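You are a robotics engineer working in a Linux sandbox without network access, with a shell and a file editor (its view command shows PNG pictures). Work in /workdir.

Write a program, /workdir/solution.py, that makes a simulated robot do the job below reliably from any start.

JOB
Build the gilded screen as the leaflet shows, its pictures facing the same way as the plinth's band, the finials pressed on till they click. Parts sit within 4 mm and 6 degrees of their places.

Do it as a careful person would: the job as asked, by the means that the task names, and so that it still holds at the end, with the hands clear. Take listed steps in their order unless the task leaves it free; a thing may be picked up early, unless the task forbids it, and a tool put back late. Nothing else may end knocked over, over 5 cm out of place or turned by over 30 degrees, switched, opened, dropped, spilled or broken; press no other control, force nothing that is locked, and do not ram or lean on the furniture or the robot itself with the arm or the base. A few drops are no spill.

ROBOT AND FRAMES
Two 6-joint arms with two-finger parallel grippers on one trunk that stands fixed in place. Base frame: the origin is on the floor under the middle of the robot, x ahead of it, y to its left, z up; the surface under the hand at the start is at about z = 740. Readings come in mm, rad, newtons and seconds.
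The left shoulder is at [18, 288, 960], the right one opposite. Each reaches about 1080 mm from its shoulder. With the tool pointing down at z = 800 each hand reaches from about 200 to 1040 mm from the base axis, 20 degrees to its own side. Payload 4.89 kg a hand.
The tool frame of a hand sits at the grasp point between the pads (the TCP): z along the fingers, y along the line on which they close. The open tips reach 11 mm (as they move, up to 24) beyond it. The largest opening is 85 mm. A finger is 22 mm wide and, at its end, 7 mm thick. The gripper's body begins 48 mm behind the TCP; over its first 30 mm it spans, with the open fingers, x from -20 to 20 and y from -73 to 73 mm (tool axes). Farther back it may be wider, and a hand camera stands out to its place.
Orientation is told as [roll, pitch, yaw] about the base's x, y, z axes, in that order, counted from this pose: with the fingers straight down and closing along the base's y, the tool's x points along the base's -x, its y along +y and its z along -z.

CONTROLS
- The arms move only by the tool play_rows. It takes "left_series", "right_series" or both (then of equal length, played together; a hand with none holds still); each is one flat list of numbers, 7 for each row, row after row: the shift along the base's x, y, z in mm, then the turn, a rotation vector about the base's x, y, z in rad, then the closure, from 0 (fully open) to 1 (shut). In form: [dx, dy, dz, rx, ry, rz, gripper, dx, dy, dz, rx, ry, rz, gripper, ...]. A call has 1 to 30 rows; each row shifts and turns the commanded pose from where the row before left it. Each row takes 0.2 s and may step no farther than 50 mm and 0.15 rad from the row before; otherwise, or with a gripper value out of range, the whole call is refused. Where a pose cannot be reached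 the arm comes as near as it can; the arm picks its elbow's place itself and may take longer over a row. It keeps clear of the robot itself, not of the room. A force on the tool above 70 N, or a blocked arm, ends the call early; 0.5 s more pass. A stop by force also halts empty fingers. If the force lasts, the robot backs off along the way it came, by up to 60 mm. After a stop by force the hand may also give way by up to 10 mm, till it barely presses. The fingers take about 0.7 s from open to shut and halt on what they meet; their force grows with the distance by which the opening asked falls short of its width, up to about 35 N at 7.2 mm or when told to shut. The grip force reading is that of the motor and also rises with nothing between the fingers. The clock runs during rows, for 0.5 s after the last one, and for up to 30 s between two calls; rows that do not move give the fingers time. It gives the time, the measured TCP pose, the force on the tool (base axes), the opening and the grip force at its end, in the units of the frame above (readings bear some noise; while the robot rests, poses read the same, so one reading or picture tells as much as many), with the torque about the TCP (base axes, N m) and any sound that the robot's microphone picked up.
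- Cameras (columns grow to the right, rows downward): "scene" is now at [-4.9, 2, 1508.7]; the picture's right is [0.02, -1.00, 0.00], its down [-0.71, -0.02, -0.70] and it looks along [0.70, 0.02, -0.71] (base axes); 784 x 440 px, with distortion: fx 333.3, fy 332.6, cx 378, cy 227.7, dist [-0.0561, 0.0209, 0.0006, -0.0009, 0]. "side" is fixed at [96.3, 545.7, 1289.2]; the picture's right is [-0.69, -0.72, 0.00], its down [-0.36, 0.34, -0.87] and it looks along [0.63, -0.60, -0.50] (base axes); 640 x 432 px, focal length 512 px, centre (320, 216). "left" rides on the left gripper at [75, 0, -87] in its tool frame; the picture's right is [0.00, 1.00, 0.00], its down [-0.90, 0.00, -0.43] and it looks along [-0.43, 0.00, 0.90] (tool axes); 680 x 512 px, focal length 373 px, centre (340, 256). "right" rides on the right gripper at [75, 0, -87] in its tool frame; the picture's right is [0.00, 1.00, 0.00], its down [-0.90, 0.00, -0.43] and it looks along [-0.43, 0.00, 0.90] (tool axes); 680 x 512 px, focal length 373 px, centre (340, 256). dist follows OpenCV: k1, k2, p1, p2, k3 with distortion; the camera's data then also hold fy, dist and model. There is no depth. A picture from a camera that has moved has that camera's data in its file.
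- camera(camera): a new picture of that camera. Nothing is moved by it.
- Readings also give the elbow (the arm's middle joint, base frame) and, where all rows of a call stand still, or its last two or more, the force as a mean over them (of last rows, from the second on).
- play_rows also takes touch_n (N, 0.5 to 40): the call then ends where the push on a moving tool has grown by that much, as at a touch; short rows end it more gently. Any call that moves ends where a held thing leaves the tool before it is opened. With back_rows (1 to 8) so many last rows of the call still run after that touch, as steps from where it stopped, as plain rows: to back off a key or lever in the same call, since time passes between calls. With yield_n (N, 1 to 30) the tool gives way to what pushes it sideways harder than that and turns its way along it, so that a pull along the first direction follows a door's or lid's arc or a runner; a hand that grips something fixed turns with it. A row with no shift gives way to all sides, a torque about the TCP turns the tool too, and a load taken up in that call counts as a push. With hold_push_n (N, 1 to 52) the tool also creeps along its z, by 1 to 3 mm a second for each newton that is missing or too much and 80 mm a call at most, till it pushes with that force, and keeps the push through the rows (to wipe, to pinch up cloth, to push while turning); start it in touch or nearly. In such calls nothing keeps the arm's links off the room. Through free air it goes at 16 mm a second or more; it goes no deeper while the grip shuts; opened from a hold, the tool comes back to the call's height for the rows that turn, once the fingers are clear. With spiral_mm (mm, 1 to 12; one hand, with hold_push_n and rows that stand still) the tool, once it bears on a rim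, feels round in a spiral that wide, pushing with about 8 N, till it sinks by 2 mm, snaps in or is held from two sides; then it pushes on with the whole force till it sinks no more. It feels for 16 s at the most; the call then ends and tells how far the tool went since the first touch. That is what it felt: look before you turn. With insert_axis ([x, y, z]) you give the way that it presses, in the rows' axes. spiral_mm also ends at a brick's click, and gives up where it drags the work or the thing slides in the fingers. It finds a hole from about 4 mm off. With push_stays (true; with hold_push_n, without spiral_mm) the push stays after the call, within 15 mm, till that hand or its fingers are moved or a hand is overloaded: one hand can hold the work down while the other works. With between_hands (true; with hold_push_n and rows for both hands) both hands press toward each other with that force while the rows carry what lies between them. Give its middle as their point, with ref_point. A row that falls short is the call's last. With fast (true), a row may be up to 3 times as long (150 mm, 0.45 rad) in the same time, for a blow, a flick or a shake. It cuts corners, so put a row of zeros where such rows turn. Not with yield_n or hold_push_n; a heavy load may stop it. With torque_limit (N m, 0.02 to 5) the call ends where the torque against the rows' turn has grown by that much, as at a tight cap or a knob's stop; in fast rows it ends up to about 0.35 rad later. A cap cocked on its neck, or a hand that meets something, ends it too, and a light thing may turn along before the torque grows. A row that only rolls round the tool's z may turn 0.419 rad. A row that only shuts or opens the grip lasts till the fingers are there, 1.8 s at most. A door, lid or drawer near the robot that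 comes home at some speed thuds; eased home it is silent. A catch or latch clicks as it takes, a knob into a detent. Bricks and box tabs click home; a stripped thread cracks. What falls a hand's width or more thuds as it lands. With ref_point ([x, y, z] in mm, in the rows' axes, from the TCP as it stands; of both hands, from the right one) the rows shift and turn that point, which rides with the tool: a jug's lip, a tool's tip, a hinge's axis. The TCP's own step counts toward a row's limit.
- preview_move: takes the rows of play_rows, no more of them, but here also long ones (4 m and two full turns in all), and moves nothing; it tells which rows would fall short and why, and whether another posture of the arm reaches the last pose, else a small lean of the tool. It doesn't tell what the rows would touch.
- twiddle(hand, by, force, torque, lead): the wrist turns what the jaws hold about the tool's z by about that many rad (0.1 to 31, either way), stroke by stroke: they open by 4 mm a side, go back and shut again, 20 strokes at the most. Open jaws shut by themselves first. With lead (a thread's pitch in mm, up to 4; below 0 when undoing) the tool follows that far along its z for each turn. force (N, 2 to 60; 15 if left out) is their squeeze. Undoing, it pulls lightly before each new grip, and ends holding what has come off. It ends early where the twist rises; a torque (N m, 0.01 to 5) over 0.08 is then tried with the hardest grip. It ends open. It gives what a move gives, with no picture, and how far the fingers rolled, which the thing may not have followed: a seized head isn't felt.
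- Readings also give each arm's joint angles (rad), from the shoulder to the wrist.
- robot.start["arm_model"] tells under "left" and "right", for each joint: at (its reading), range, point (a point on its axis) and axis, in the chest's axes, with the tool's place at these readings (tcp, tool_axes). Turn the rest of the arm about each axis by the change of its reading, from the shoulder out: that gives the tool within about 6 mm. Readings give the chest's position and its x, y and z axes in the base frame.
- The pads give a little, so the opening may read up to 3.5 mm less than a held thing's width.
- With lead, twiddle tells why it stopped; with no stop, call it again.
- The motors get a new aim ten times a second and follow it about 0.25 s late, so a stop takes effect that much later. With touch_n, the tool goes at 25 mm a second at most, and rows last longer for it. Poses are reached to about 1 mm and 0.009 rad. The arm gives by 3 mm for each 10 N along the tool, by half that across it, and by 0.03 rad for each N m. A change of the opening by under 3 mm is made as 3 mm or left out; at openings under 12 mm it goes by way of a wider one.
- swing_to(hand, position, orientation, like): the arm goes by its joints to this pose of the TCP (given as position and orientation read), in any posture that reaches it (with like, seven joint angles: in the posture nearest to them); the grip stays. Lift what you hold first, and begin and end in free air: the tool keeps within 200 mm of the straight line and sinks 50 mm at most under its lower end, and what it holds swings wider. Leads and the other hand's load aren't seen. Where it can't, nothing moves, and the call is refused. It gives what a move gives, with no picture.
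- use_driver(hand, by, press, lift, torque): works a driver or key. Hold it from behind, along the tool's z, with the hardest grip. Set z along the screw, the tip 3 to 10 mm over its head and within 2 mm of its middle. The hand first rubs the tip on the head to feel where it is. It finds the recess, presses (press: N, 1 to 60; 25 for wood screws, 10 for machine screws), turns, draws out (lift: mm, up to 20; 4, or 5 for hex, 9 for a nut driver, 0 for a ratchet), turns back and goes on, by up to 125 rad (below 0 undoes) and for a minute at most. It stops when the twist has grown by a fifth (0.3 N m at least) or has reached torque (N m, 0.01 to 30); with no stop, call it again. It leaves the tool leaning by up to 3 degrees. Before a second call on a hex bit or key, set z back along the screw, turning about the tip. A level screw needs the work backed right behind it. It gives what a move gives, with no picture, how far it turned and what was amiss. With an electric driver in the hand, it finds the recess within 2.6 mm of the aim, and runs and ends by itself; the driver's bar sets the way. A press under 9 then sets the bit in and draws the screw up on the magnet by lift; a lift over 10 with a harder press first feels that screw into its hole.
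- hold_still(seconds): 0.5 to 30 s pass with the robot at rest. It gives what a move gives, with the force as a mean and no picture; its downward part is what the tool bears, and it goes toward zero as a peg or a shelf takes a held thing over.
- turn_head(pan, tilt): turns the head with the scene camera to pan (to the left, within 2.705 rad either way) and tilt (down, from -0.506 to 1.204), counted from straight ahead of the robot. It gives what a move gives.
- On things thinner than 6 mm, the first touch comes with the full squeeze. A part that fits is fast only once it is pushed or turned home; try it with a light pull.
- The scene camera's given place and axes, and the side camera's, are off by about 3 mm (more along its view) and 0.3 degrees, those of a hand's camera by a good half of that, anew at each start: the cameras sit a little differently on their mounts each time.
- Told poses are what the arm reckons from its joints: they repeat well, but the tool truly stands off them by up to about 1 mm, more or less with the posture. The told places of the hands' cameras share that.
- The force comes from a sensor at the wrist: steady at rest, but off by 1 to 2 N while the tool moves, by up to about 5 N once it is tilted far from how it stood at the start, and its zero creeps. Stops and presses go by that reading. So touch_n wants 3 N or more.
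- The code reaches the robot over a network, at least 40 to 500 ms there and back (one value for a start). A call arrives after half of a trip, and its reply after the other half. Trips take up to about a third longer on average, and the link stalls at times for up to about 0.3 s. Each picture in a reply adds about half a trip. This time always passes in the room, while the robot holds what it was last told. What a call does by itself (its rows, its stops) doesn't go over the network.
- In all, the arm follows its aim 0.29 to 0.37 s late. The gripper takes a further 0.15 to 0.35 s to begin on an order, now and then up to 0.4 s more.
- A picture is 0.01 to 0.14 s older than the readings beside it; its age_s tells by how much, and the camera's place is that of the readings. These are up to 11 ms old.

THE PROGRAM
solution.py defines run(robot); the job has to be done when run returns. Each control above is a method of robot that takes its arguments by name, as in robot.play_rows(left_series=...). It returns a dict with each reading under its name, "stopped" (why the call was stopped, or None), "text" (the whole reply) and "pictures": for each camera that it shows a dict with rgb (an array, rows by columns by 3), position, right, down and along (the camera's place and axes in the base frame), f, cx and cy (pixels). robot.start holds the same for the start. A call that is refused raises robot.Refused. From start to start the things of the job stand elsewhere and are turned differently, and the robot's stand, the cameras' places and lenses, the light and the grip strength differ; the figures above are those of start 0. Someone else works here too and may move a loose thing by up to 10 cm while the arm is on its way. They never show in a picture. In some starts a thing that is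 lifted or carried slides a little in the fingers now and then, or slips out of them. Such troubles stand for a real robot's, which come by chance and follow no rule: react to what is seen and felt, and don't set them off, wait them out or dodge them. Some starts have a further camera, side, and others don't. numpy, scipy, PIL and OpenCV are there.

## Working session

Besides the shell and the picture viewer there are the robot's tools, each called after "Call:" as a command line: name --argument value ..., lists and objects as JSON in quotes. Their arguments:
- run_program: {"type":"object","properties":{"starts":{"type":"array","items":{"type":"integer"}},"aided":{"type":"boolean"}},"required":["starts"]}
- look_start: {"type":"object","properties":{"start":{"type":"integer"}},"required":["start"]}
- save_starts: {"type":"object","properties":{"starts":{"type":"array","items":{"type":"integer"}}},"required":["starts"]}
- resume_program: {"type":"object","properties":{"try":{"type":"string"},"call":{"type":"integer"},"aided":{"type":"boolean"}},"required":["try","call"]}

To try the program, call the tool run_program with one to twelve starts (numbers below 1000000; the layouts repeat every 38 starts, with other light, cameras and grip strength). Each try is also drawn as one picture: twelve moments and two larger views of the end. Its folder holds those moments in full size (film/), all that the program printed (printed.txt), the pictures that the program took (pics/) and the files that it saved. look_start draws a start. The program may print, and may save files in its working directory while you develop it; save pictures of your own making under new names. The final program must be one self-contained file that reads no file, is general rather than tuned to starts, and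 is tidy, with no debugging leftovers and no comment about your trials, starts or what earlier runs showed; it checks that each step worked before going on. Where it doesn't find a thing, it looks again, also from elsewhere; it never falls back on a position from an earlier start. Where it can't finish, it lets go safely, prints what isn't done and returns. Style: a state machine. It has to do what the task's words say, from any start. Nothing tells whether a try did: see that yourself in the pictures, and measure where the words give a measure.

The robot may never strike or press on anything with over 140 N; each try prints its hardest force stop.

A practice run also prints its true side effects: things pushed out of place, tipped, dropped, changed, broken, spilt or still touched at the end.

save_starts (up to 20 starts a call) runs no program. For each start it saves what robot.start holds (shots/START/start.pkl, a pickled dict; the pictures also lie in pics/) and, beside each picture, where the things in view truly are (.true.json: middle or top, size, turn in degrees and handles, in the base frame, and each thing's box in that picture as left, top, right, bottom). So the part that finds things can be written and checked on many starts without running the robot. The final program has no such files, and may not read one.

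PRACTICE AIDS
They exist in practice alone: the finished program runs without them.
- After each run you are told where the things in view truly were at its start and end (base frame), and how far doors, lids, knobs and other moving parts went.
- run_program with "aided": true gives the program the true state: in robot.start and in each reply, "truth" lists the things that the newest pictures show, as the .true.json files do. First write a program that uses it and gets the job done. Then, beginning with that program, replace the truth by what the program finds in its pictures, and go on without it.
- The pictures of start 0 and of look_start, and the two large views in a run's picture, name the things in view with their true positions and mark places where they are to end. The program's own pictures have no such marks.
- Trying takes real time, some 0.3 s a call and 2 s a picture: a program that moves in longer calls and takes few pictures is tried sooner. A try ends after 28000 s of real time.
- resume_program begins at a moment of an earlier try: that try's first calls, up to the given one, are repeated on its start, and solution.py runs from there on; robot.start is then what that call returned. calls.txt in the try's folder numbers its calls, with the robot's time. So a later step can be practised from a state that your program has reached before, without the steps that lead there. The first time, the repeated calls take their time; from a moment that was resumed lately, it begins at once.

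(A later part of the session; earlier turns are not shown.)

View /workdir/v/a.png

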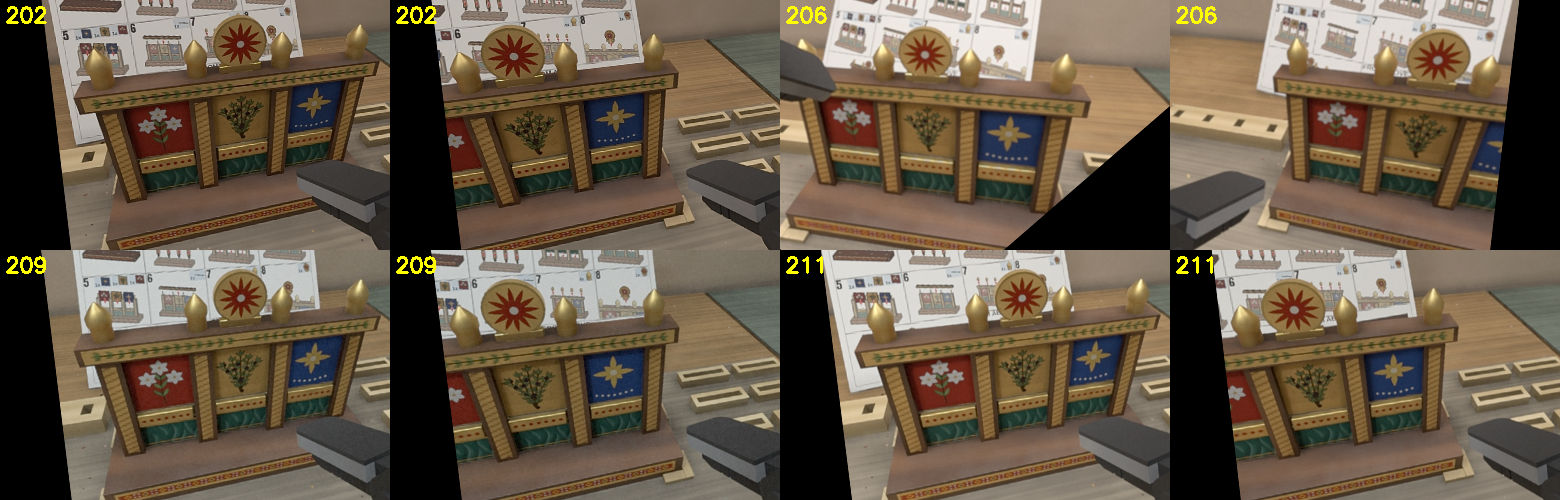

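Call:
run_program --starts '[213,214,215,216,217,218,219,220,221,222,223,224]'

```text
start 213: the program ran to its end; ended at 2468 s after 846 calls; force stops 0; side effects: none; picture: runs/038_start213/film.png
truly, at the start (base frame, mm): grooved post middle [844.0, 265.0, 848.0], turned -90.0 degrees; grooved post middle [844.0, 210.0, 848.0], turned -90.0 degrees; grooved post middle [844.0, 155.0, 848.0], turned -90.0 degrees; grooved post middle [844.0, 100.0, 848.0], turned -90.0 degrees; short green panel middle [804.0, -440.0, 776.0], turned -90.0 degrees; gilded rail middle [887.0, 186.0, 760.0], turned 91.0 degrees; short green panel middle [749.0, -340.0, 776.0], turned -90.0 degrees; gilded rail middle [750.0, 158.0, 760.0], turned -177.0 degrees; short green panel middle [749.0, -440.0, 776.0], turned -90.0 degrees; gilded rail middle [910.0, 297.0, 756.0], turned -16.0 degrees; lily panel middle [859.0, -440.0, 792.0], turned -90.0 degrees; olive panel middle [804.0, -340.0, 792.0], turned -90.0 degrees; star panel middle [859.0, -340.0, 792.0], turned -90.0 degrees; top beam middle [637.0, -95.0, 761.0], turned -90.0 degrees; sun crest middle [689.0, -440.0, 789.0], turned -90.0 degrees; acorn finial middle [608.0, 285.0, 763.0], turned 47.0 degrees
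truly, at the end (base frame, mm): grooved post middle [764.0, -218.0, 852.0], turned -91.0 degrees; grooved post middle [764.0, -136.0, 852.0], turned -90.0 degrees; grooved post middle [764.0, -54.0, 852.0], turned -89.0 degrees; grooved post middle [764.0, 28.0, 852.0], turned -90.0 degrees; short green panel middle [764.0, -176.0, 802.0], turned -90.0 degrees; gilded rail middle [764.0, -12.0, 830.0], turned -90.0 degrees; short green panel middle [764.0, -94.0, 802.0], turned -90.0 degrees; gilded rail middle [764.0, -177.0, 830.0], turned 90.0 degrees; short green panel middle [764.0, -13.0, 802.0], turned -90.0 degrees; gilded rail middle [764.0, -94.0, 830.0], turned 90.0 degrees; lily panel middle [764.0, -14.0, 874.0], turned -89.0 degrees; olive panel middle [765.0, -95.0, 874.0], turned -90.0 degrees; star panel middle [765.0, -176.0, 874.0], turned -90.0 degrees; top beam middle [763.0, -95.0, 921.0], turned 90.0 degrees; sun crest middle [763.0, -95.0, 951.0], turned -90.0 degrees; acorn finial middle [764.0, -136.0, 948.0], turned 153.0 degrees
Looking for the rail again.
Looking for the rail again.
Looking for the rail again.
Looking for the rail again.
Looking for the finial again.
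Looking for the finial again.
The screen is built.

start 214: the program ran to its end; ended at 2032 s after 684 calls; force stops 0; side effects: none; picture: runs/038_start214/film.png
truly, at the start (base frame, mm): grooved post middle [794.0, 315.0, 848.0], turned -90.0 degrees; grooved post middle [794.0, 260.0, 848.0], turned -90.0 degrees; grooved post middle [794.0, 205.0, 848.0], turned -90.0 degrees; grooved post middle [794.0, 150.0, 848.0], turned -90.0 degrees; short green panel middle [754.0, -390.0, 776.0], turned -90.0 degrees; gilded rail middle [746.0, 378.0, 748.0], turned 18.0 degrees; short green panel middle [699.0, -290.0, 776.0], turned -90.0 degrees; gilded rail middle [706.0, 170.0, 760.0], turned 28.0 degrees; short green panel middle [699.0, -390.0, 776.0], turned -90.0 degrees; gilded rail middle [637.0, 200.0, 760.0], turned 97.0 degrees; lily panel middle [809.0, -390.0, 792.0], turned -90.0 degrees; olive panel middle [754.0, -290.0, 792.0], turned -90.0 degrees; star panel middle [809.0, -290.0, 792.0], turned -90.0 degrees; top beam middle [587.0, -45.0, 761.0], turned -90.0 degrees; sun crest middle [639.0, -390.0, 789.0], turned -90.0 degrees; acorn finial middle [626.0, 21.0, 763.0], turned -6.0 degrees
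truly, at the end (base frame, mm): grooved post middle [714.0, -86.0, 852.0], turned -90.0 degrees; grooved post middle [714.0, -4.0, 852.0], turned -89.0 degrees; grooved post middle [714.0, 78.0, 852.0], turned -90.0 degrees; grooved post middle [714.0, -168.0, 852.0], turned 89.0 degrees; short green panel middle [714.0, -46.0, 802.0], turned -90.0 degrees; gilded rail middle [714.0, 38.0, 830.0], turned 89.0 degrees; short green panel middle [714.0, -128.0, 802.0], turned -91.0 degrees; gilded rail middle [714.0, -46.0, 830.0], turned -90.0 degrees; short green panel middle [714.0, 37.0, 802.0], turned -90.0 degrees; gilded rail middle [714.0, -127.0, 830.0], turned -90.0 degrees; lily panel middle [713.0, 38.0, 874.0], turned -90.0 degrees; olive panel middle [715.0, -44.0, 874.0], turned -90.0 degrees; star panel middle [714.0, -127.0, 874.0], turned -90.0 degrees; top beam middle [714.0, -45.0, 921.0], turned -90.0 degrees; sun crest middle [714.0, -45.0, 951.0], turned -90.0 degrees; acorn finial middle [714.0, -4.0, 948.0], turned -153.0 degrees
Looking for the rail again.
Looking for the finial again.
The screen is built.

start 215: the program ran to its end; ended at 1772 s after 686 calls; force stops 0; side effects: none; picture: runs/038_start215/film.png
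truly, at the start (base frame, mm): grooved post middle [744.0, 365.0, 848.0], turned -90.0 degrees; grooved post middle [744.0, 310.0, 848.0], turned -90.0 degrees; grooved post middle [744.0, 255.0, 848.0], turned -90.0 degrees; grooved post middle [744.0, 200.0, 848.0], turned -90.0 degrees; short green panel middle [704.0, -340.0, 776.0], turned -90.0 degrees; gilded rail middle [750.0, 433.0, 749.0], turned 168.0 degrees; short green panel middle [649.0, -240.0, 776.0], turned -90.0 degrees; gilded rail middle [582.0, 229.0, 760.0], turned 77.0 degrees; short green panel middle [649.0, -340.0, 776.0], turned -90.0 degrees; gilded rail middle [793.0, 271.0, 760.0], turned -82.0 degrees; lily panel middle [759.0, -340.0, 792.0], turned -90.0 degrees; olive panel middle [704.0, -240.0, 792.0], turned -90.0 degrees; star panel middle [759.0, -240.0, 792.0], turned -90.0 degrees; top beam middle [537.0, 5.0, 761.0], turned -90.0 degrees; sun crest middle [589.0, -340.0, 789.0], turned -90.0 degrees; acorn finial middle [499.0, 366.0, 763.0], turned -21.0 degrees
truly, at the end (base frame, mm): grooved post middle [664.0, 46.0, 852.0], turned 89.0 degrees; grooved post middle [664.0, -36.0, 852.0], turned -90.0 degrees; grooved post middle [664.0, 128.0, 852.0], turned -90.0 degrees; grooved post middle [664.0, -118.0, 852.0], turned -90.0 degrees; short green panel middle [664.0, -77.0, 802.0], turned -90.0 degrees; gilded rail middle [665.0, 87.0, 830.0], turned 90.0 degrees; short green panel middle [665.0, 5.0, 802.0], turned -90.0 degrees; gilded rail middle [664.0, -77.0, 830.0], turned 90.0 degrees; short green panel middle [665.0, 86.0, 802.0], turned -90.0 degrees; gilded rail middle [664.0, 5.0, 830.0], turned -90.0 degrees; lily panel middle [665.0, 87.0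, 874.0], turned -90.0 degrees; olive panel middle [664.0, 5.0, 874.0], turned -90.0 degrees; star panel middle [665.0, -76.0, 874.0], turned -90.0 degrees; top beam middle [664.0, 5.0, 921.0], turned -90.0 degrees; sun crest middle [664.0, 5.0, 951.0], turned -91.0 degrees; acorn finial middle [664.0, 46.0, 948.0], turned -148.0 degrees
Looking for the rail again.
The screen is built.

start 216: the program ran to its end; ended at 1881 s after 683 calls; force stops 0; side effects: none; picture: runs/038_start216/film.png
truly, at the start (base frame, mm): grooved post middle [844.0, 265.0, 848.0], turned -90.0 degrees; grooved post middle [844.0, 210.0, 848.0], turned -90.0 degrees; grooved post middle [844.0, 155.0, 848.0], turned -90.0 degrees; grooved post middle [844.0, 100.0, 848.0], turned -90.0 degrees; short green panel middle [804.0, -440.0, 776.0], turned -90.0 degrees; gilded rail middle [776.0, 199.0, 760.0], turned 131.0 degrees; short green panel middle [749.0, -340.0, 776.0], turned -90.0 degrees; gilded rail middle [733.0, 118.0, 760.0], turned -68.0 degrees; short green panel middle [749.0, -440.0, 776.0], turned -90.0 degrees; gilded rail middle [888.0, 218.0, 760.0], turned 74.0 degrees; lily panel middle [859.0, -440.0, 792.0], turned -90.0 degrees; olive panel middle [804.0, -340.0, 792.0], turned -90.0 degrees; star panel middle [859.0, -340.0, 792.0], turned -90.0 degrees; top beam middle [637.0, -95.0, 761.0], turned -90.0 degrees; sun crest middle [689.0, -440.0, 789.0], turned -90.0 degrees; acorn finial middle [600.0, 165.0, 763.0], turned -29.0 degrees
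truly, at the end (base frame, mm): grooved post middle [764.0, -218.0, 852.0], turned -91.0 degrees; grooved post middle [764.0, -136.0, 852.0], turned -90.0 degrees; grooved post middle [764.0, -54.0, 852.0], turned -89.0 degrees; grooved post middle [764.0, 28.0, 852.0], turned -90.0 degrees; short green panel middle [764.0, -177.0, 802.0], turned -91.0 degrees; gilded rail middle [764.0, -95.0, 830.0], turned -90.0 degrees; short green panel middle [764.0, -95.0, 802.0], turned -90.0 degrees; gilded rail middle [764.0, -176.0, 830.0], turned -91.0 degrees; short green panel middle [764.0, -13.0, 802.0], turned -91.0 degrees; gilded rail middle [764.0, -14.0, 830.0], turned -90.0 degrees; lily panel middle [764.0, -12.0, 874.0], turned -90.0 degrees; olive panel middle [764.0, -95.0, 874.0], turned -90.0 degrees; star panel middle [764.0, -177.0, 874.0], turned -90.0 degrees; top beam middle [764.0, -95.0, 921.0], turned -90.0 degrees; sun crest middle [764.0, -95.0, 951.0], turned -88.0 degrees; acorn finial middle [764.0, -218.0, 948.0], turned -148.0 degrees
Looking for the rail again.
Looking for the finial again.
The screen is built.

start 217: the program ran to its end; ended at 1858 s after 712 calls; force stops 0; side effects: none; picture: runs/038_start217/film.png
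truly, at the start (base frame, mm): grooved post middle [694.0, 315.0, 848.0], turned -90.0 degrees; grooved post middle [694.0, 260.0, 848.0], turned -90.0 degrees; grooved post middle [694.0, 205.0, 848.0], turned -90.0 degrees; grooved post middle [694.0, 150.0, 848.0], turned -90.0 degrees; short green panel middle [654.0, -390.0, 776.0], turned -90.0 degrees; gilded rail middle [626.0, 345.0, 760.0], turned 82.0 degrees; short green panel middle [599.0, -290.0, 776.0], turned -90.0 degrees; gilded rail middle [525.0, 112.0, 760.0], turned -84.0 degrees; short green panel middle [599.0, -390.0, 776.0], turned -90.0 degrees; gilded rail middle [783.0, 319.0, 748.0], turned -10.0 degrees; lily panel middle [709.0, -390.0, 792.0], turned -90.0 degrees; olive panel middle [654.0, -290.0, 792.0], turned -90.0 degrees; star panel middle [709.0, -290.0, 792.0], turned -90.0 degrees; top beam middle [487.0, -45.0, 761.0], turned -90.0 degrees; sun crest middle [539.0, -390.0, 789.0], turned -90.0 degrees; acorn finial middle [461.0, 147.0, 763.0], turned 177.0 degrees
truly, at the end (base frame, mm): grooved post middle [614.0, -86.0, 852.0], turned -91.0 degrees; grooved post middle [614.0, 78.0, 852.0], turned -90.0 degrees; grooved post middle [614.0, -4.0, 852.0], turned -89.0 degrees; grooved post middle [614.0, -168.0, 852.0], turned -89.0 degrees; short green panel middle [614.0, -127.0, 802.0], turned -90.0 degrees; gilded rail middle [614.0, -128.0, 830.0], turned 90.0 degrees; short green panel middle [614.0, -45.0, 802.0], turned -90.0 degrees; gilded rail middle [614.0, -44.0, 830.0], turned 90.0 degrees; short green panel middle [614.0, 37.0, 802.0], turned -90.0 degrees; gilded rail middle [615.0, 37.0, 830.0], turned 90.0 degrees; lily panel middle [613.0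, 38.0, 874.0], turned -90.0 degrees; olive panel middle [614.0, -44.0, 874.0], turned -90.0 degrees; star panel middle [613.0, -128.0, 874.0], turned -90.0 degrees; top beam middle [614.0, -45.0, 921.0], turned 90.0 degrees; sun crest middle [614.0, -45.0, 951.0], turned -90.0 degrees; acorn finial middle [614.0, -168.0, 948.0], turned -158.0 degrees
Looking for the finial again.
Looking for the finial again.
Looking for the finial again.
The screen is built.

start 218: the program ran to its end; ended at 2484 s after 826 calls; force stops 0; side effects: none; picture: runs/038_start218/film.png
truly, at the start (base frame, mm): grooved post middle [694.0, 415.0, 848.0], turned -90.0 degrees; grooved post middle [694.0, 360.0, 848.0], turned -90.0 degrees; grooved post middle [694.0, 305.0, 848.0], turned -90.0 degrees; grooved post middle [694.0, 250.0, 848.0], turned -90.0 degrees; short green panel middle [654.0, -290.0, 776.0], turned -90.0 degrees; gilded rail middle [525.0, 461.0, 758.0], turned 86.0 degrees; short green panel middle [599.0, -190.0, 776.0], turned -90.0 degrees; gilded rail middle [766.0, 371.0, 748.0], turned 81.0 degrees; short green panel middle [599.0, -290.0, 776.0], turned -90.0 degrees; gilded rail middle [535.0, 330.0, 760.0], turned -81.0 degrees; lily panel middle [709.0, -290.0, 792.0], turned -90.0 degrees; olive panel middle [654.0, -190.0, 792.0], turned -90.0 degrees; star panel middle [709.0, -190.0, 792.0], turned -90.0 degrees; top beam middle [470.0, 11.0, 761.0], turned 78.0 degrees; sun crest middle [539.0, -290.0, 789.0], turned -90.0 degrees; acorn finial middle [477.0, 368.0, 763.0], turned 93.0 degrees
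truly, at the end (base frame, mm): grooved post middle [614.0, 178.0, 852.0], turned -90.0 degrees; grooved post middle [614.0, 96.0, 852.0], turned -90.0 degrees; grooved post middle [614.0, -68.0, 852.0], turned -90.0 degrees; grooved post middle [614.0, 14.0, 852.0], turned 89.0 degrees; short green panel middle [614.0, 55.0, 802.0], turned -90.0 degrees; gilded rail middle [614.0, 55.0, 830.0], turned -90.0 degrees; short green panel middle [614.0, 137.0, 802.0], turned -90.0 degrees; gilded rail middle [614.0, 137.0, 830.0], turned -90.0 degrees; short green panel middle [614.0, -27.0, 802.0], turned 90.0 degrees; gilded rail middle [614.0, -26.0, 830.0], turned 90.0 degrees; lily panel middle [613.0, 136.0, 874.0], turned -90.0 degrees; olive panel middle [614.0, 55.0, 874.0], turned -91.0 degrees; star panel middle [613.0, -27.0, 874.0], turned -90.0 degrees; top beam middle [613.0, 54.0, 921.0], turned -90.0 degrees; sun crest middle [613.0, 54.0, 951.0], turned -91.0 degrees; acorn finial middle [614.0, -68.0, 948.0], turned 154.0 degrees
Looking for the green panel again.
Looking for the green panel again.
Looking for the rail again.
While trying to take the part and lift it: the fingers met something beside the rail.
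The screen is built.

start 219: the program ran to its end; ended at 1777 s after 713 calls; force stops 0; side effects: none; picture: runs/038_start219/film.png
truly, at the start (base frame, mm): grooved post middle [794.0, 315.0, 848.0], turned -90.0 degrees; grooved post middle [794.0, 260.0, 848.0], turned -90.0 degrees; grooved post middle [794.0, 205.0, 848.0], turned -90.0 degrees; grooved post middle [794.0, 150.0, 848.0], turned -90.0 degrees; short green panel middle [754.0, -390.0, 776.0], turned -90.0 degrees; gilded rail middle [732.0, 379.0, 748.0], turned 180.0 degrees; short green panel middle [699.0, -290.0, 776.0], turned -90.0 degrees; gilded rail middle [655.0, 208.0, 760.0], turned 175.0 degrees; short green panel middle [699.0, -390.0, 776.0], turned -90.0 degrees; gilded rail middle [840.0, 272.0, 760.0], turned 103.0 degrees; lily panel middle [809.0, -390.0, 792.0], turned -90.0 degrees; olive panel middle [754.0, -290.0, 792.0], turned -90.0 degrees; star panel middle [809.0, -290.0, 792.0], turned -90.0 degrees; top beam middle [547.0, 53.0, 761.0], turned -109.0 degrees; sun crest middle [639.0, -390.0, 789.0], turned -90.0 degrees; acorn finial middle [594.0, 339.0, 762.0], turned -98.0 degrees
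truly, at the end (base frame, mm): grooved post middle [714.0, -4.0, 852.0], turned 90.0 degrees; grooved post middle [714.0, -86.0, 852.0], turned -90.0 degrees; grooved post middle [714.0, 78.0, 852.0], turned -90.0 degrees; grooved post middle [714.0, -168.0, 852.0], turned 90.0 degrees; short green panel middle [714.0, -126.0, 802.0], turned -89.0 degrees; gilded rail middle [714.0, -46.0, 830.0], turned -90.0 degrees; short green panel middle [714.0, -44.0, 802.0], turned -90.0 degrees; gilded rail middle [714.0, -128.0, 830.0], turned 90.0 degrees; short green panel middle [714.0, 38.0, 802.0], turned -90.0 degrees; gilded rail middle [714.0, 37.0, 830.0], turned 90.0 degrees; lily panel middle [714.0, 37.0, 874.0], turned -90.0 degrees; olive panel middle [715.0, -45.0, 874.0], turned -90.0 degrees; star panel middle [713.0, -127.0, 874.0], turned -90.0 degrees; top beam middle [714.0, -44.0, 921.0], turned -90.0 degrees; sun crest middle [714.0, -44.0, 951.0], turned -91.0 degrees; acorn finial middle [714.0, -168.0, 948.0], turned -153.0 degrees
Looking for the rail again.
The screen is built.

start 220: the program ran to its end; ended at 1656 s after 663 calls; force stops 0; side effects: none; picture: runs/038_start220/film.png
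truly, at the start (base frame, mm): grooved post middle [744.0, 415.0, 848.0], turned -90.0 degrees; grooved post middle [744.0, 360.0, 848.0], turned -90.0 degrees; grooved post middle [744.0, 305.0, 848.0], turned -90.0 degrees; grooved post middle [744.0, 250.0, 848.0], turned -90.0 degrees; short green panel middle [704.0, -290.0, 776.0], turned -90.0 degrees; gilded rail middle [563.0, 279.0, 760.0], turned -110.0 degrees; short green panel middle [649.0, -190.0, 776.0], turned -90.0 degrees; gilded rail middle [626.0, 313.0, 760.0], turned 47.0 degrees; short green panel middle [649.0, -290.0, 776.0], turned -90.0 degrees; gilded rail middle [591.0, 432.0, 760.0], turned -58.0 degrees; lily panel middle [759.0, -290.0, 792.0], turned -90.0 degrees; olive panel middle [704.0, -190.0, 792.0], turned -90.0 degrees; star panel middle [759.0, -190.0, 792.0], turned -90.0 degrees; top beam middle [523.0, -32.0, 761.0], turned 102.0 degrees; sun crest middle [589.0, -290.0, 789.0], turned -90.0 degrees; acorn finial middle [468.0, 432.0, 750.0], turned -164.0 degrees
truly, at the end (base frame, mm): grooved post middle [665.0, 178.0, 852.0], turned -90.0 degrees; grooved post middle [665.0, 96.0, 852.0], turned -89.0 degrees; grooved post middle [666.0, 14.0, 852.0], turned -90.0 degrees; grooved post middle [666.0, -68.0, 852.0], turned -90.0 degrees; short green panel middle [666.0, -28.0, 802.0], turned -90.0 degrees; gilded rail middle [666.0, 55.0, 830.0], turned 90.0 degrees; short green panel middle [666.0, 56.0, 802.0], turned -89.0 degrees; gilded rail middle [666.0, 136.0, 830.0], turned -90.0 degrees; short green panel middle [666.0, 137.0, 802.0], turned -90.0 degrees; gilded rail middle [666.0, -27.0, 830.0], turned 90.0 degrees; lily panel middle [665.0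, 138.0, 874.0], turned -90.0 degrees; olive panel middle [666.0, 55.0, 874.0], turned -90.0 degrees; star panel middle [667.0, -26.0, 874.0], turned -90.0 degrees; top beam middle [666.0, 55.0, 921.0], turned 90.0 degrees; sun crest middle [666.0, 55.0, 951.0], turned -90.0 degrees; acorn finial middle [665.0, 178.0, 948.0], turned 81.0 degrees
Looking for the finial again.
The screen is built.

start 221: the program ran to its end; ended at 1960 s after 727 calls; force stops 0; side effects: none; picture: runs/038_start221/film.png
truly, at the start (base frame, mm): grooved post middle [694.0, 415.0, 848.0], turned -90.0 degrees; grooved post middle [694.0, 360.0, 848.0], turned -90.0 degrees; grooved post middle [694.0, 305.0, 848.0], turned -90.0 degrees; grooved post middle [694.0, 250.0, 848.0], turned -90.0 degrees; short green panel middle [654.0, -290.0, 776.0], turned -90.0 degrees; gilded rail middle [532.0, 198.0, 760.0], turned -76.0 degrees; short green panel middle [599.0, -190.0, 776.0], turned -90.0 degrees; gilded rail middle [573.0, 435.0, 760.0], turned -41.0 degrees; short green panel middle [599.0, -290.0, 776.0], turned -90.0 degrees; gilded rail middle [554.0, 325.0, 760.0], turned -8.0 degrees; lily panel middle [709.0, -290.0, 792.0], turned -90.0 degrees; olive panel middle [654.0, -190.0, 792.0], turned -90.0 degrees; star panel middle [709.0, -190.0, 792.0], turned -90.0 degrees; top beam middle [477.0, -15.0, 761.0], turned -112.0 degrees; sun crest middle [539.0, -290.0, 789.0], turned -90.0 degrees; acorn finial middle [492.0, 452.0, 763.0], turned -93.0 degrees
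truly, at the end (base frame, mm): grooved post middle [614.0, 14.0, 852.0], turned -92.0 degrees; grooved post middle [613.0, 178.0, 852.0], turned -90.0 degrees; grooved post middle [614.0, 96.0, 852.0], turned -89.0 degrees; grooved post middle [614.0, -68.0, 852.0], turned -90.0 degrees; short green panel middle [614.0, -26.0, 802.0], turned -90.0 degrees; gilded rail middle [614.0, 137.0, 830.0], turned 91.0 degrees; short green panel middle [614.0, 55.0, 802.0], turned -90.0 degrees; gilded rail middle [614.0, 55.0, 830.0], turned -90.0 degrees; short green panel middle [614.0, 138.0, 802.0], turned -89.0 degrees; gilded rail middle [614.0, -27.0, 830.0], turned -91.0 degrees; lily panel middle [613.0, 138.0, 874.0], turned -90.0 degrees; olive panel middle [615.0, 56.0, 874.0], turned -90.0 degrees; star panel middle [613.0, -27.0, 874.0], turned -90.0 degrees; top beam middle [614.0, 55.0, 921.0], turned 90.0 degrees; sun crest middle [613.0, 54.0, 951.0], turned -90.0 degrees; acorn finial middle [613.0, -68.0, 948.0], turned -153.0 degrees
Looking for the rail again.
Looking for the finial again.
Looking for the finial again.
The screen is built.

start 222: the program ran to its end; ended at 1582 s after 648 calls; force stops 0; side effects: none; picture: runs/038_start222/film.png
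truly, at the start (base frame, mm): grooved post middle [744.0, 315.0, 848.0], turned -90.0 degrees; grooved post middle [744.0, 260.0, 848.0], turned -90.0 degrees; grooved post middle [744.0, 205.0, 848.0], turned -90.0 degrees; grooved post middle [744.0, 150.0, 848.0], turned -90.0 degrees; short green panel middle [704.0, -390.0, 776.0], turned -90.0 degrees; gilded rail middle [843.0, 269.0, 748.0], turned -123.0 degrees; short green panel middle [649.0, -290.0, 776.0], turned -90.0 degrees; gilded rail middle [678.0, 166.0, 760.0], turned -43.0 degrees; short green panel middle [649.0, -390.0, 776.0], turned -90.0 degrees; gilded rail middle [615.0, 352.0, 760.0], turned 151.0 degrees; lily panel middle [759.0, -390.0, 792.0], turned -90.0 degrees; olive panel middle [704.0, -290.0, 792.0], turned -90.0 degrees; star panel middle [759.0, -290.0, 792.0], turned -90.0 degrees; top beam middle [525.0, -212.0, 761.0], turned 83.0 degrees; sun crest middle [589.0, -390.0, 789.0], turned -90.0 degrees; acorn finial middle [496.0, 185.0, 763.0], turned 12.0 degrees
truly, at the end (base frame, mm): grooved post middle [664.0, -86.0, 852.0], turned -89.0 degrees; grooved post middle [664.0, -168.0, 852.0], turned -90.0 degrees; grooved post middle [664.0, -4.0, 852.0], turned -90.0 degrees; grooved post middle [664.0, 78.0, 852.0], turned -90.0 degrees; short green panel middle [663.0, -127.0, 802.0], turned -90.0 degrees; gilded rail middle [664.0, -127.0, 830.0], turned -90.0 degrees; short green panel middle [664.0, -44.0, 802.0], turned -90.0 degrees; gilded rail middle [663.0, 38.0, 830.0], turned 90.0 degrees; short green panel middle [664.0, 38.0, 802.0], turned -91.0 degrees; gilded rail middle [664.0, -45.0, 830.0], turned 90.0 degrees; lily panel middle [664.0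, 37.0, 874.0], turned -90.0 degrees; olive panel middle [663.0, -45.0, 874.0], turned -90.0 degrees; star panel middle [664.0, -127.0, 874.0], turned -90.0 degrees; top beam middle [664.0, -45.0, 921.0], turned 90.0 degrees; sun crest middle [664.0, -46.0, 951.0], turned -90.0 degrees; acorn finial middle [664.0, -168.0, 948.0], turned 152.0 degrees
The screen is built.

start 223: the program ran to its end; ended at 2703 s after 981 calls; force stops 0; side effects: none; picture: runs/038_start223/film.png
truly, at the start (base frame, mm): grooved post middle [744.0, 365.0, 848.0], turned -90.0 degrees; grooved post middle [744.0, 310.0, 848.0], turned -90.0 degrees; grooved post middle [744.0, 255.0, 848.0], turned -90.0 degrees; grooved post middle [744.0, 200.0, 848.0], turned -90.0 degrees; short green panel middle [704.0, -340.0, 776.0], turned -90.0 degrees; gilded rail middle [830.0, 296.0, 748.0], turned -154.0 degrees; short green panel middle [649.0, -240.0, 776.0], turned -90.0 degrees; gilded rail middle [588.0, 344.0, 760.0], turned -176.0 degrees; short green panel middle [649.0, -340.0, 776.0], turned -90.0 degrees; gilded rail middle [608.0, 197.0, 760.0], turned -156.0 degrees; lily panel middle [759.0, -340.0, 792.0], turned -90.0 degrees; olive panel middle [704.0, -240.0, 792.0], turned -90.0 degrees; star panel middle [759.0, -240.0, 792.0], turned -90.0 degrees; top beam middle [509.0, -57.0, 761.0], turned 79.0 degrees; sun crest middle [589.0, -340.0, 789.0], turned -90.0 degrees; acorn finial middle [467.0, 383.0, 750.0], turned 113.0 degrees
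truly, at the end (base frame, mm): grooved post middle [666.0, -36.0, 852.0], turned -90.0 degrees; grooved post middle [666.0, 46.0, 852.0], turned -89.0 degrees; grooved post middle [665.0, 128.0, 852.0], turned -91.0 degrees; grooved post middle [667.0, -118.0, 852.0], turned -90.0 degrees; short green panel middle [667.0, -77.0, 802.0], turned -90.0 degrees; gilded rail middle [665.0, 6.0, 830.0], turned 90.0 degrees; short green panel middle [665.0, 5.0, 802.0], turned -90.0 degrees; gilded rail middle [666.0, -77.0, 830.0], turned 90.0 degrees; short green panel middle [665.0, 87.0, 802.0], turned -90.0 degrees; gilded rail middle [665.0, 87.0, 830.0], turned 90.0 degrees; lily panel middle [665.0, 87.0, 874.0], turned -90.0 degrees; olive panel middle [666.0, 6.0, 874.0], turned -90.0 degrees; star panel middle [666.0, -77.0, 874.0], turned -90.0 degrees; top beam middle [666.0, 5.0, 921.0], turned -89.0 degrees; sun crest middle [666.0, 5.0, 951.0], turned -90.0 degrees; acorn finial middle [666.0, -36.0, 948.0], turned 153.0 degrees
Looking for the finial again.
Looking for the finial again.
Looking for the finial again.
Looking for the finial again.
Looking for the finial again.
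The screen is built.

start 224: the program ran to its end; ended at 1798 s after 696 calls; force stops 0; side effects: none; picture: runs/038_start224/film.png
truly, at the start (base frame, mm): grooved post middle [844.0, 365.0, 848.0], turned -90.0 degrees; grooved post middle [844.0, 310.0, 848.0], turned -90.0 degrees; grooved post middle [844.0, 255.0, 848.0], turned -90.0 degrees; grooved post middle [844.0, 200.0, 848.0], turned -90.0 degrees; short green panel middle [804.0, -340.0, 776.0], turned -90.0 degrees; gilded rail middle [848.0, 419.0, 755.0], turned 22.0 degrees; short green panel middle [749.0, -240.0, 776.0], turned -90.0 degrees; gilded rail middle [720.0, 251.0, 760.0], turned 119.0 degrees; short green panel middle [749.0, -340.0, 776.0], turned -90.0 degrees; gilded rail middle [718.0, 430.0, 748.0], turned 7.0 degrees; lily panel middle [859.0, -340.0, 792.0], turned -90.0 degrees; olive panel middle [804.0, -240.0, 792.0], turned -90.0 degrees; star panel middle [859.0, -240.0, 792.0], turned -90.0 degrees; top beam middle [629.0, -132.0, 761.0], turned 81.0 degrees; sun crest middle [689.0, -340.0, 789.0], turned -90.0 degrees; acorn finial middle [576.0, 191.0, 750.0], turned -173.0 degrees
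truly, at the end (base frame, mm): grooved post middle [764.0, -36.0, 852.0], turned -90.0 degrees; grooved post middle [764.0, 128.0, 852.0], turned -90.0 degrees; grooved post middle [764.0, 46.0, 852.0], turned -90.0 degrees; grooved post middle [764.0, -118.0, 852.0], turned 90.0 degrees; short green panel middle [763.0, -78.0, 802.0], turned -90.0 degrees; gilded rail middle [764.0, 87.0, 830.0], turned 90.0 degrees; short green panel middle [763.0, 6.0, 802.0], turned -90.0 degrees; gilded rail middle [764.0, -76.0, 830.0], turned 90.0 degrees; short green panel middle [764.0, 86.0, 802.0], turned -90.0 degrees; gilded rail middle [764.0, 4.0, 830.0], turned -90.0 degrees; lily panel middle [763.0, 87.0, 874.0], turned -90.0 degrees; olive panel middle [764.0, 6.0, 874.0], turned -90.0 degrees; star panel middle [765.0, -76.0, 874.0], turned -90.0 degrees; top beam middle [764.0, 5.0, 921.0], turned 90.0 degrees; sun crest middle [764.0, 4.0, 951.0], turned -90.0 degrees; acorn finial middle [764.0, 128.0, 948.0], turned 155.0 degrees
Looking for the rail again.
Looking for the rail again.
Looking for the finial again.
The screen is built.
```

```bash
cd /workdir && ls runs | tail -30 && ls runs/038_start218 runs/038_start218/pics | head -150 && cat runs/038_start218/printed.txt
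```

```text
033_start193
033_start194
033_start196
034_start185
035_start192
036_start186
037_start201
037_start202
037_start203
037_start204
037_start205
037_start206
037_start207
037_start208
037_start209
037_start210
037_start211
037_start212
038_start213
038_start214
038_start215
038_start216
038_start217
038_start218
038_start219
038_start220
038_start221
038_start222
038_start223
038_start224
runs/038_start218:
calls.txt
film
film.png
pics
printed.txt
solution.py

runs/038_start218/pics:
000_left.json
000_left.png
000_right.json
000_right.png
000_scene.json
000_scene.png
000_side.json
000_side.png
001_left.json
001_left.png
003_right.json
003_right.png
008_scene.json
008_scene.png
011_left.json
011_left.png
013_left.json
013_left.png
016_left.json
016_left.png
018_left.json
018_left.png
021_left.json
021_left.png
023_left.json
023_left.png
026_left.json
026_left.png
028_left.json
028_left.png
031_left.json
031_left.png
033_left.json
033_left.png
036_left.json
036_left.png
038_left.json
038_left.png
042_right.json
042_right.png
045_right.json
045_right.png
047_right.json
047_right.png
050_right.json
050_right.png
053_right.json
053_right.png
055_right.json
055_right.png
058_scene.json
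058_scene.png
061_left.json
061_left.png
067_left.json
067_left.png
078_left.json
078_left.png
079_right.json
079_right.png
086_left.json
086_left.png
087_right.json
087_right.png
094_left.json
094_left.png
095_right.json
095_right.png
102_left.json
102_left.png
107_left.json
107_left.png
118_left.json
118_left.png
119_right.json
119_right.png
125_left.json
125_left.png
126_right.json
126_right.png
132_left.json
132_left.png
133_right.json
133_right.png
139_left.json
139_left.png
145_left.json
145_left.png
154_left.json
154_left.png
155_right.json
155_right.png
159_left.json
159_left.png
160_right.json
160_right.png
167_left.json
167_left.png
168_right.json
168_right.png
173_left.json
173_left.png
178_left.json
178_left.png
187_left.json
187_left.png
188_right.json
188_right.png
193_left.json
193_left.png
194_right.json
194_right.png
202_left.json
202_left.png
203_right.json
203_right.png
209_left.json
209_left.png
212_left.json
212_left.png
223_left.json
223_left.png
224_right.json
224_right.png
228_left.json
228_left.png
229_right.json
229_right.png
237_left.json
237_left.png
238_right.json
238_right.png
246_left.json
246_left.png
248_left.json
248_left.png
250_left.json
250_left.png
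252_left.json
252_left.png
255_left.json
Looking for the green panel again.
Looking for the green panel again.
Looking for the rail again.
While trying to take the part and lift it: the fingers met something beside the rail.
The screen is built.
```

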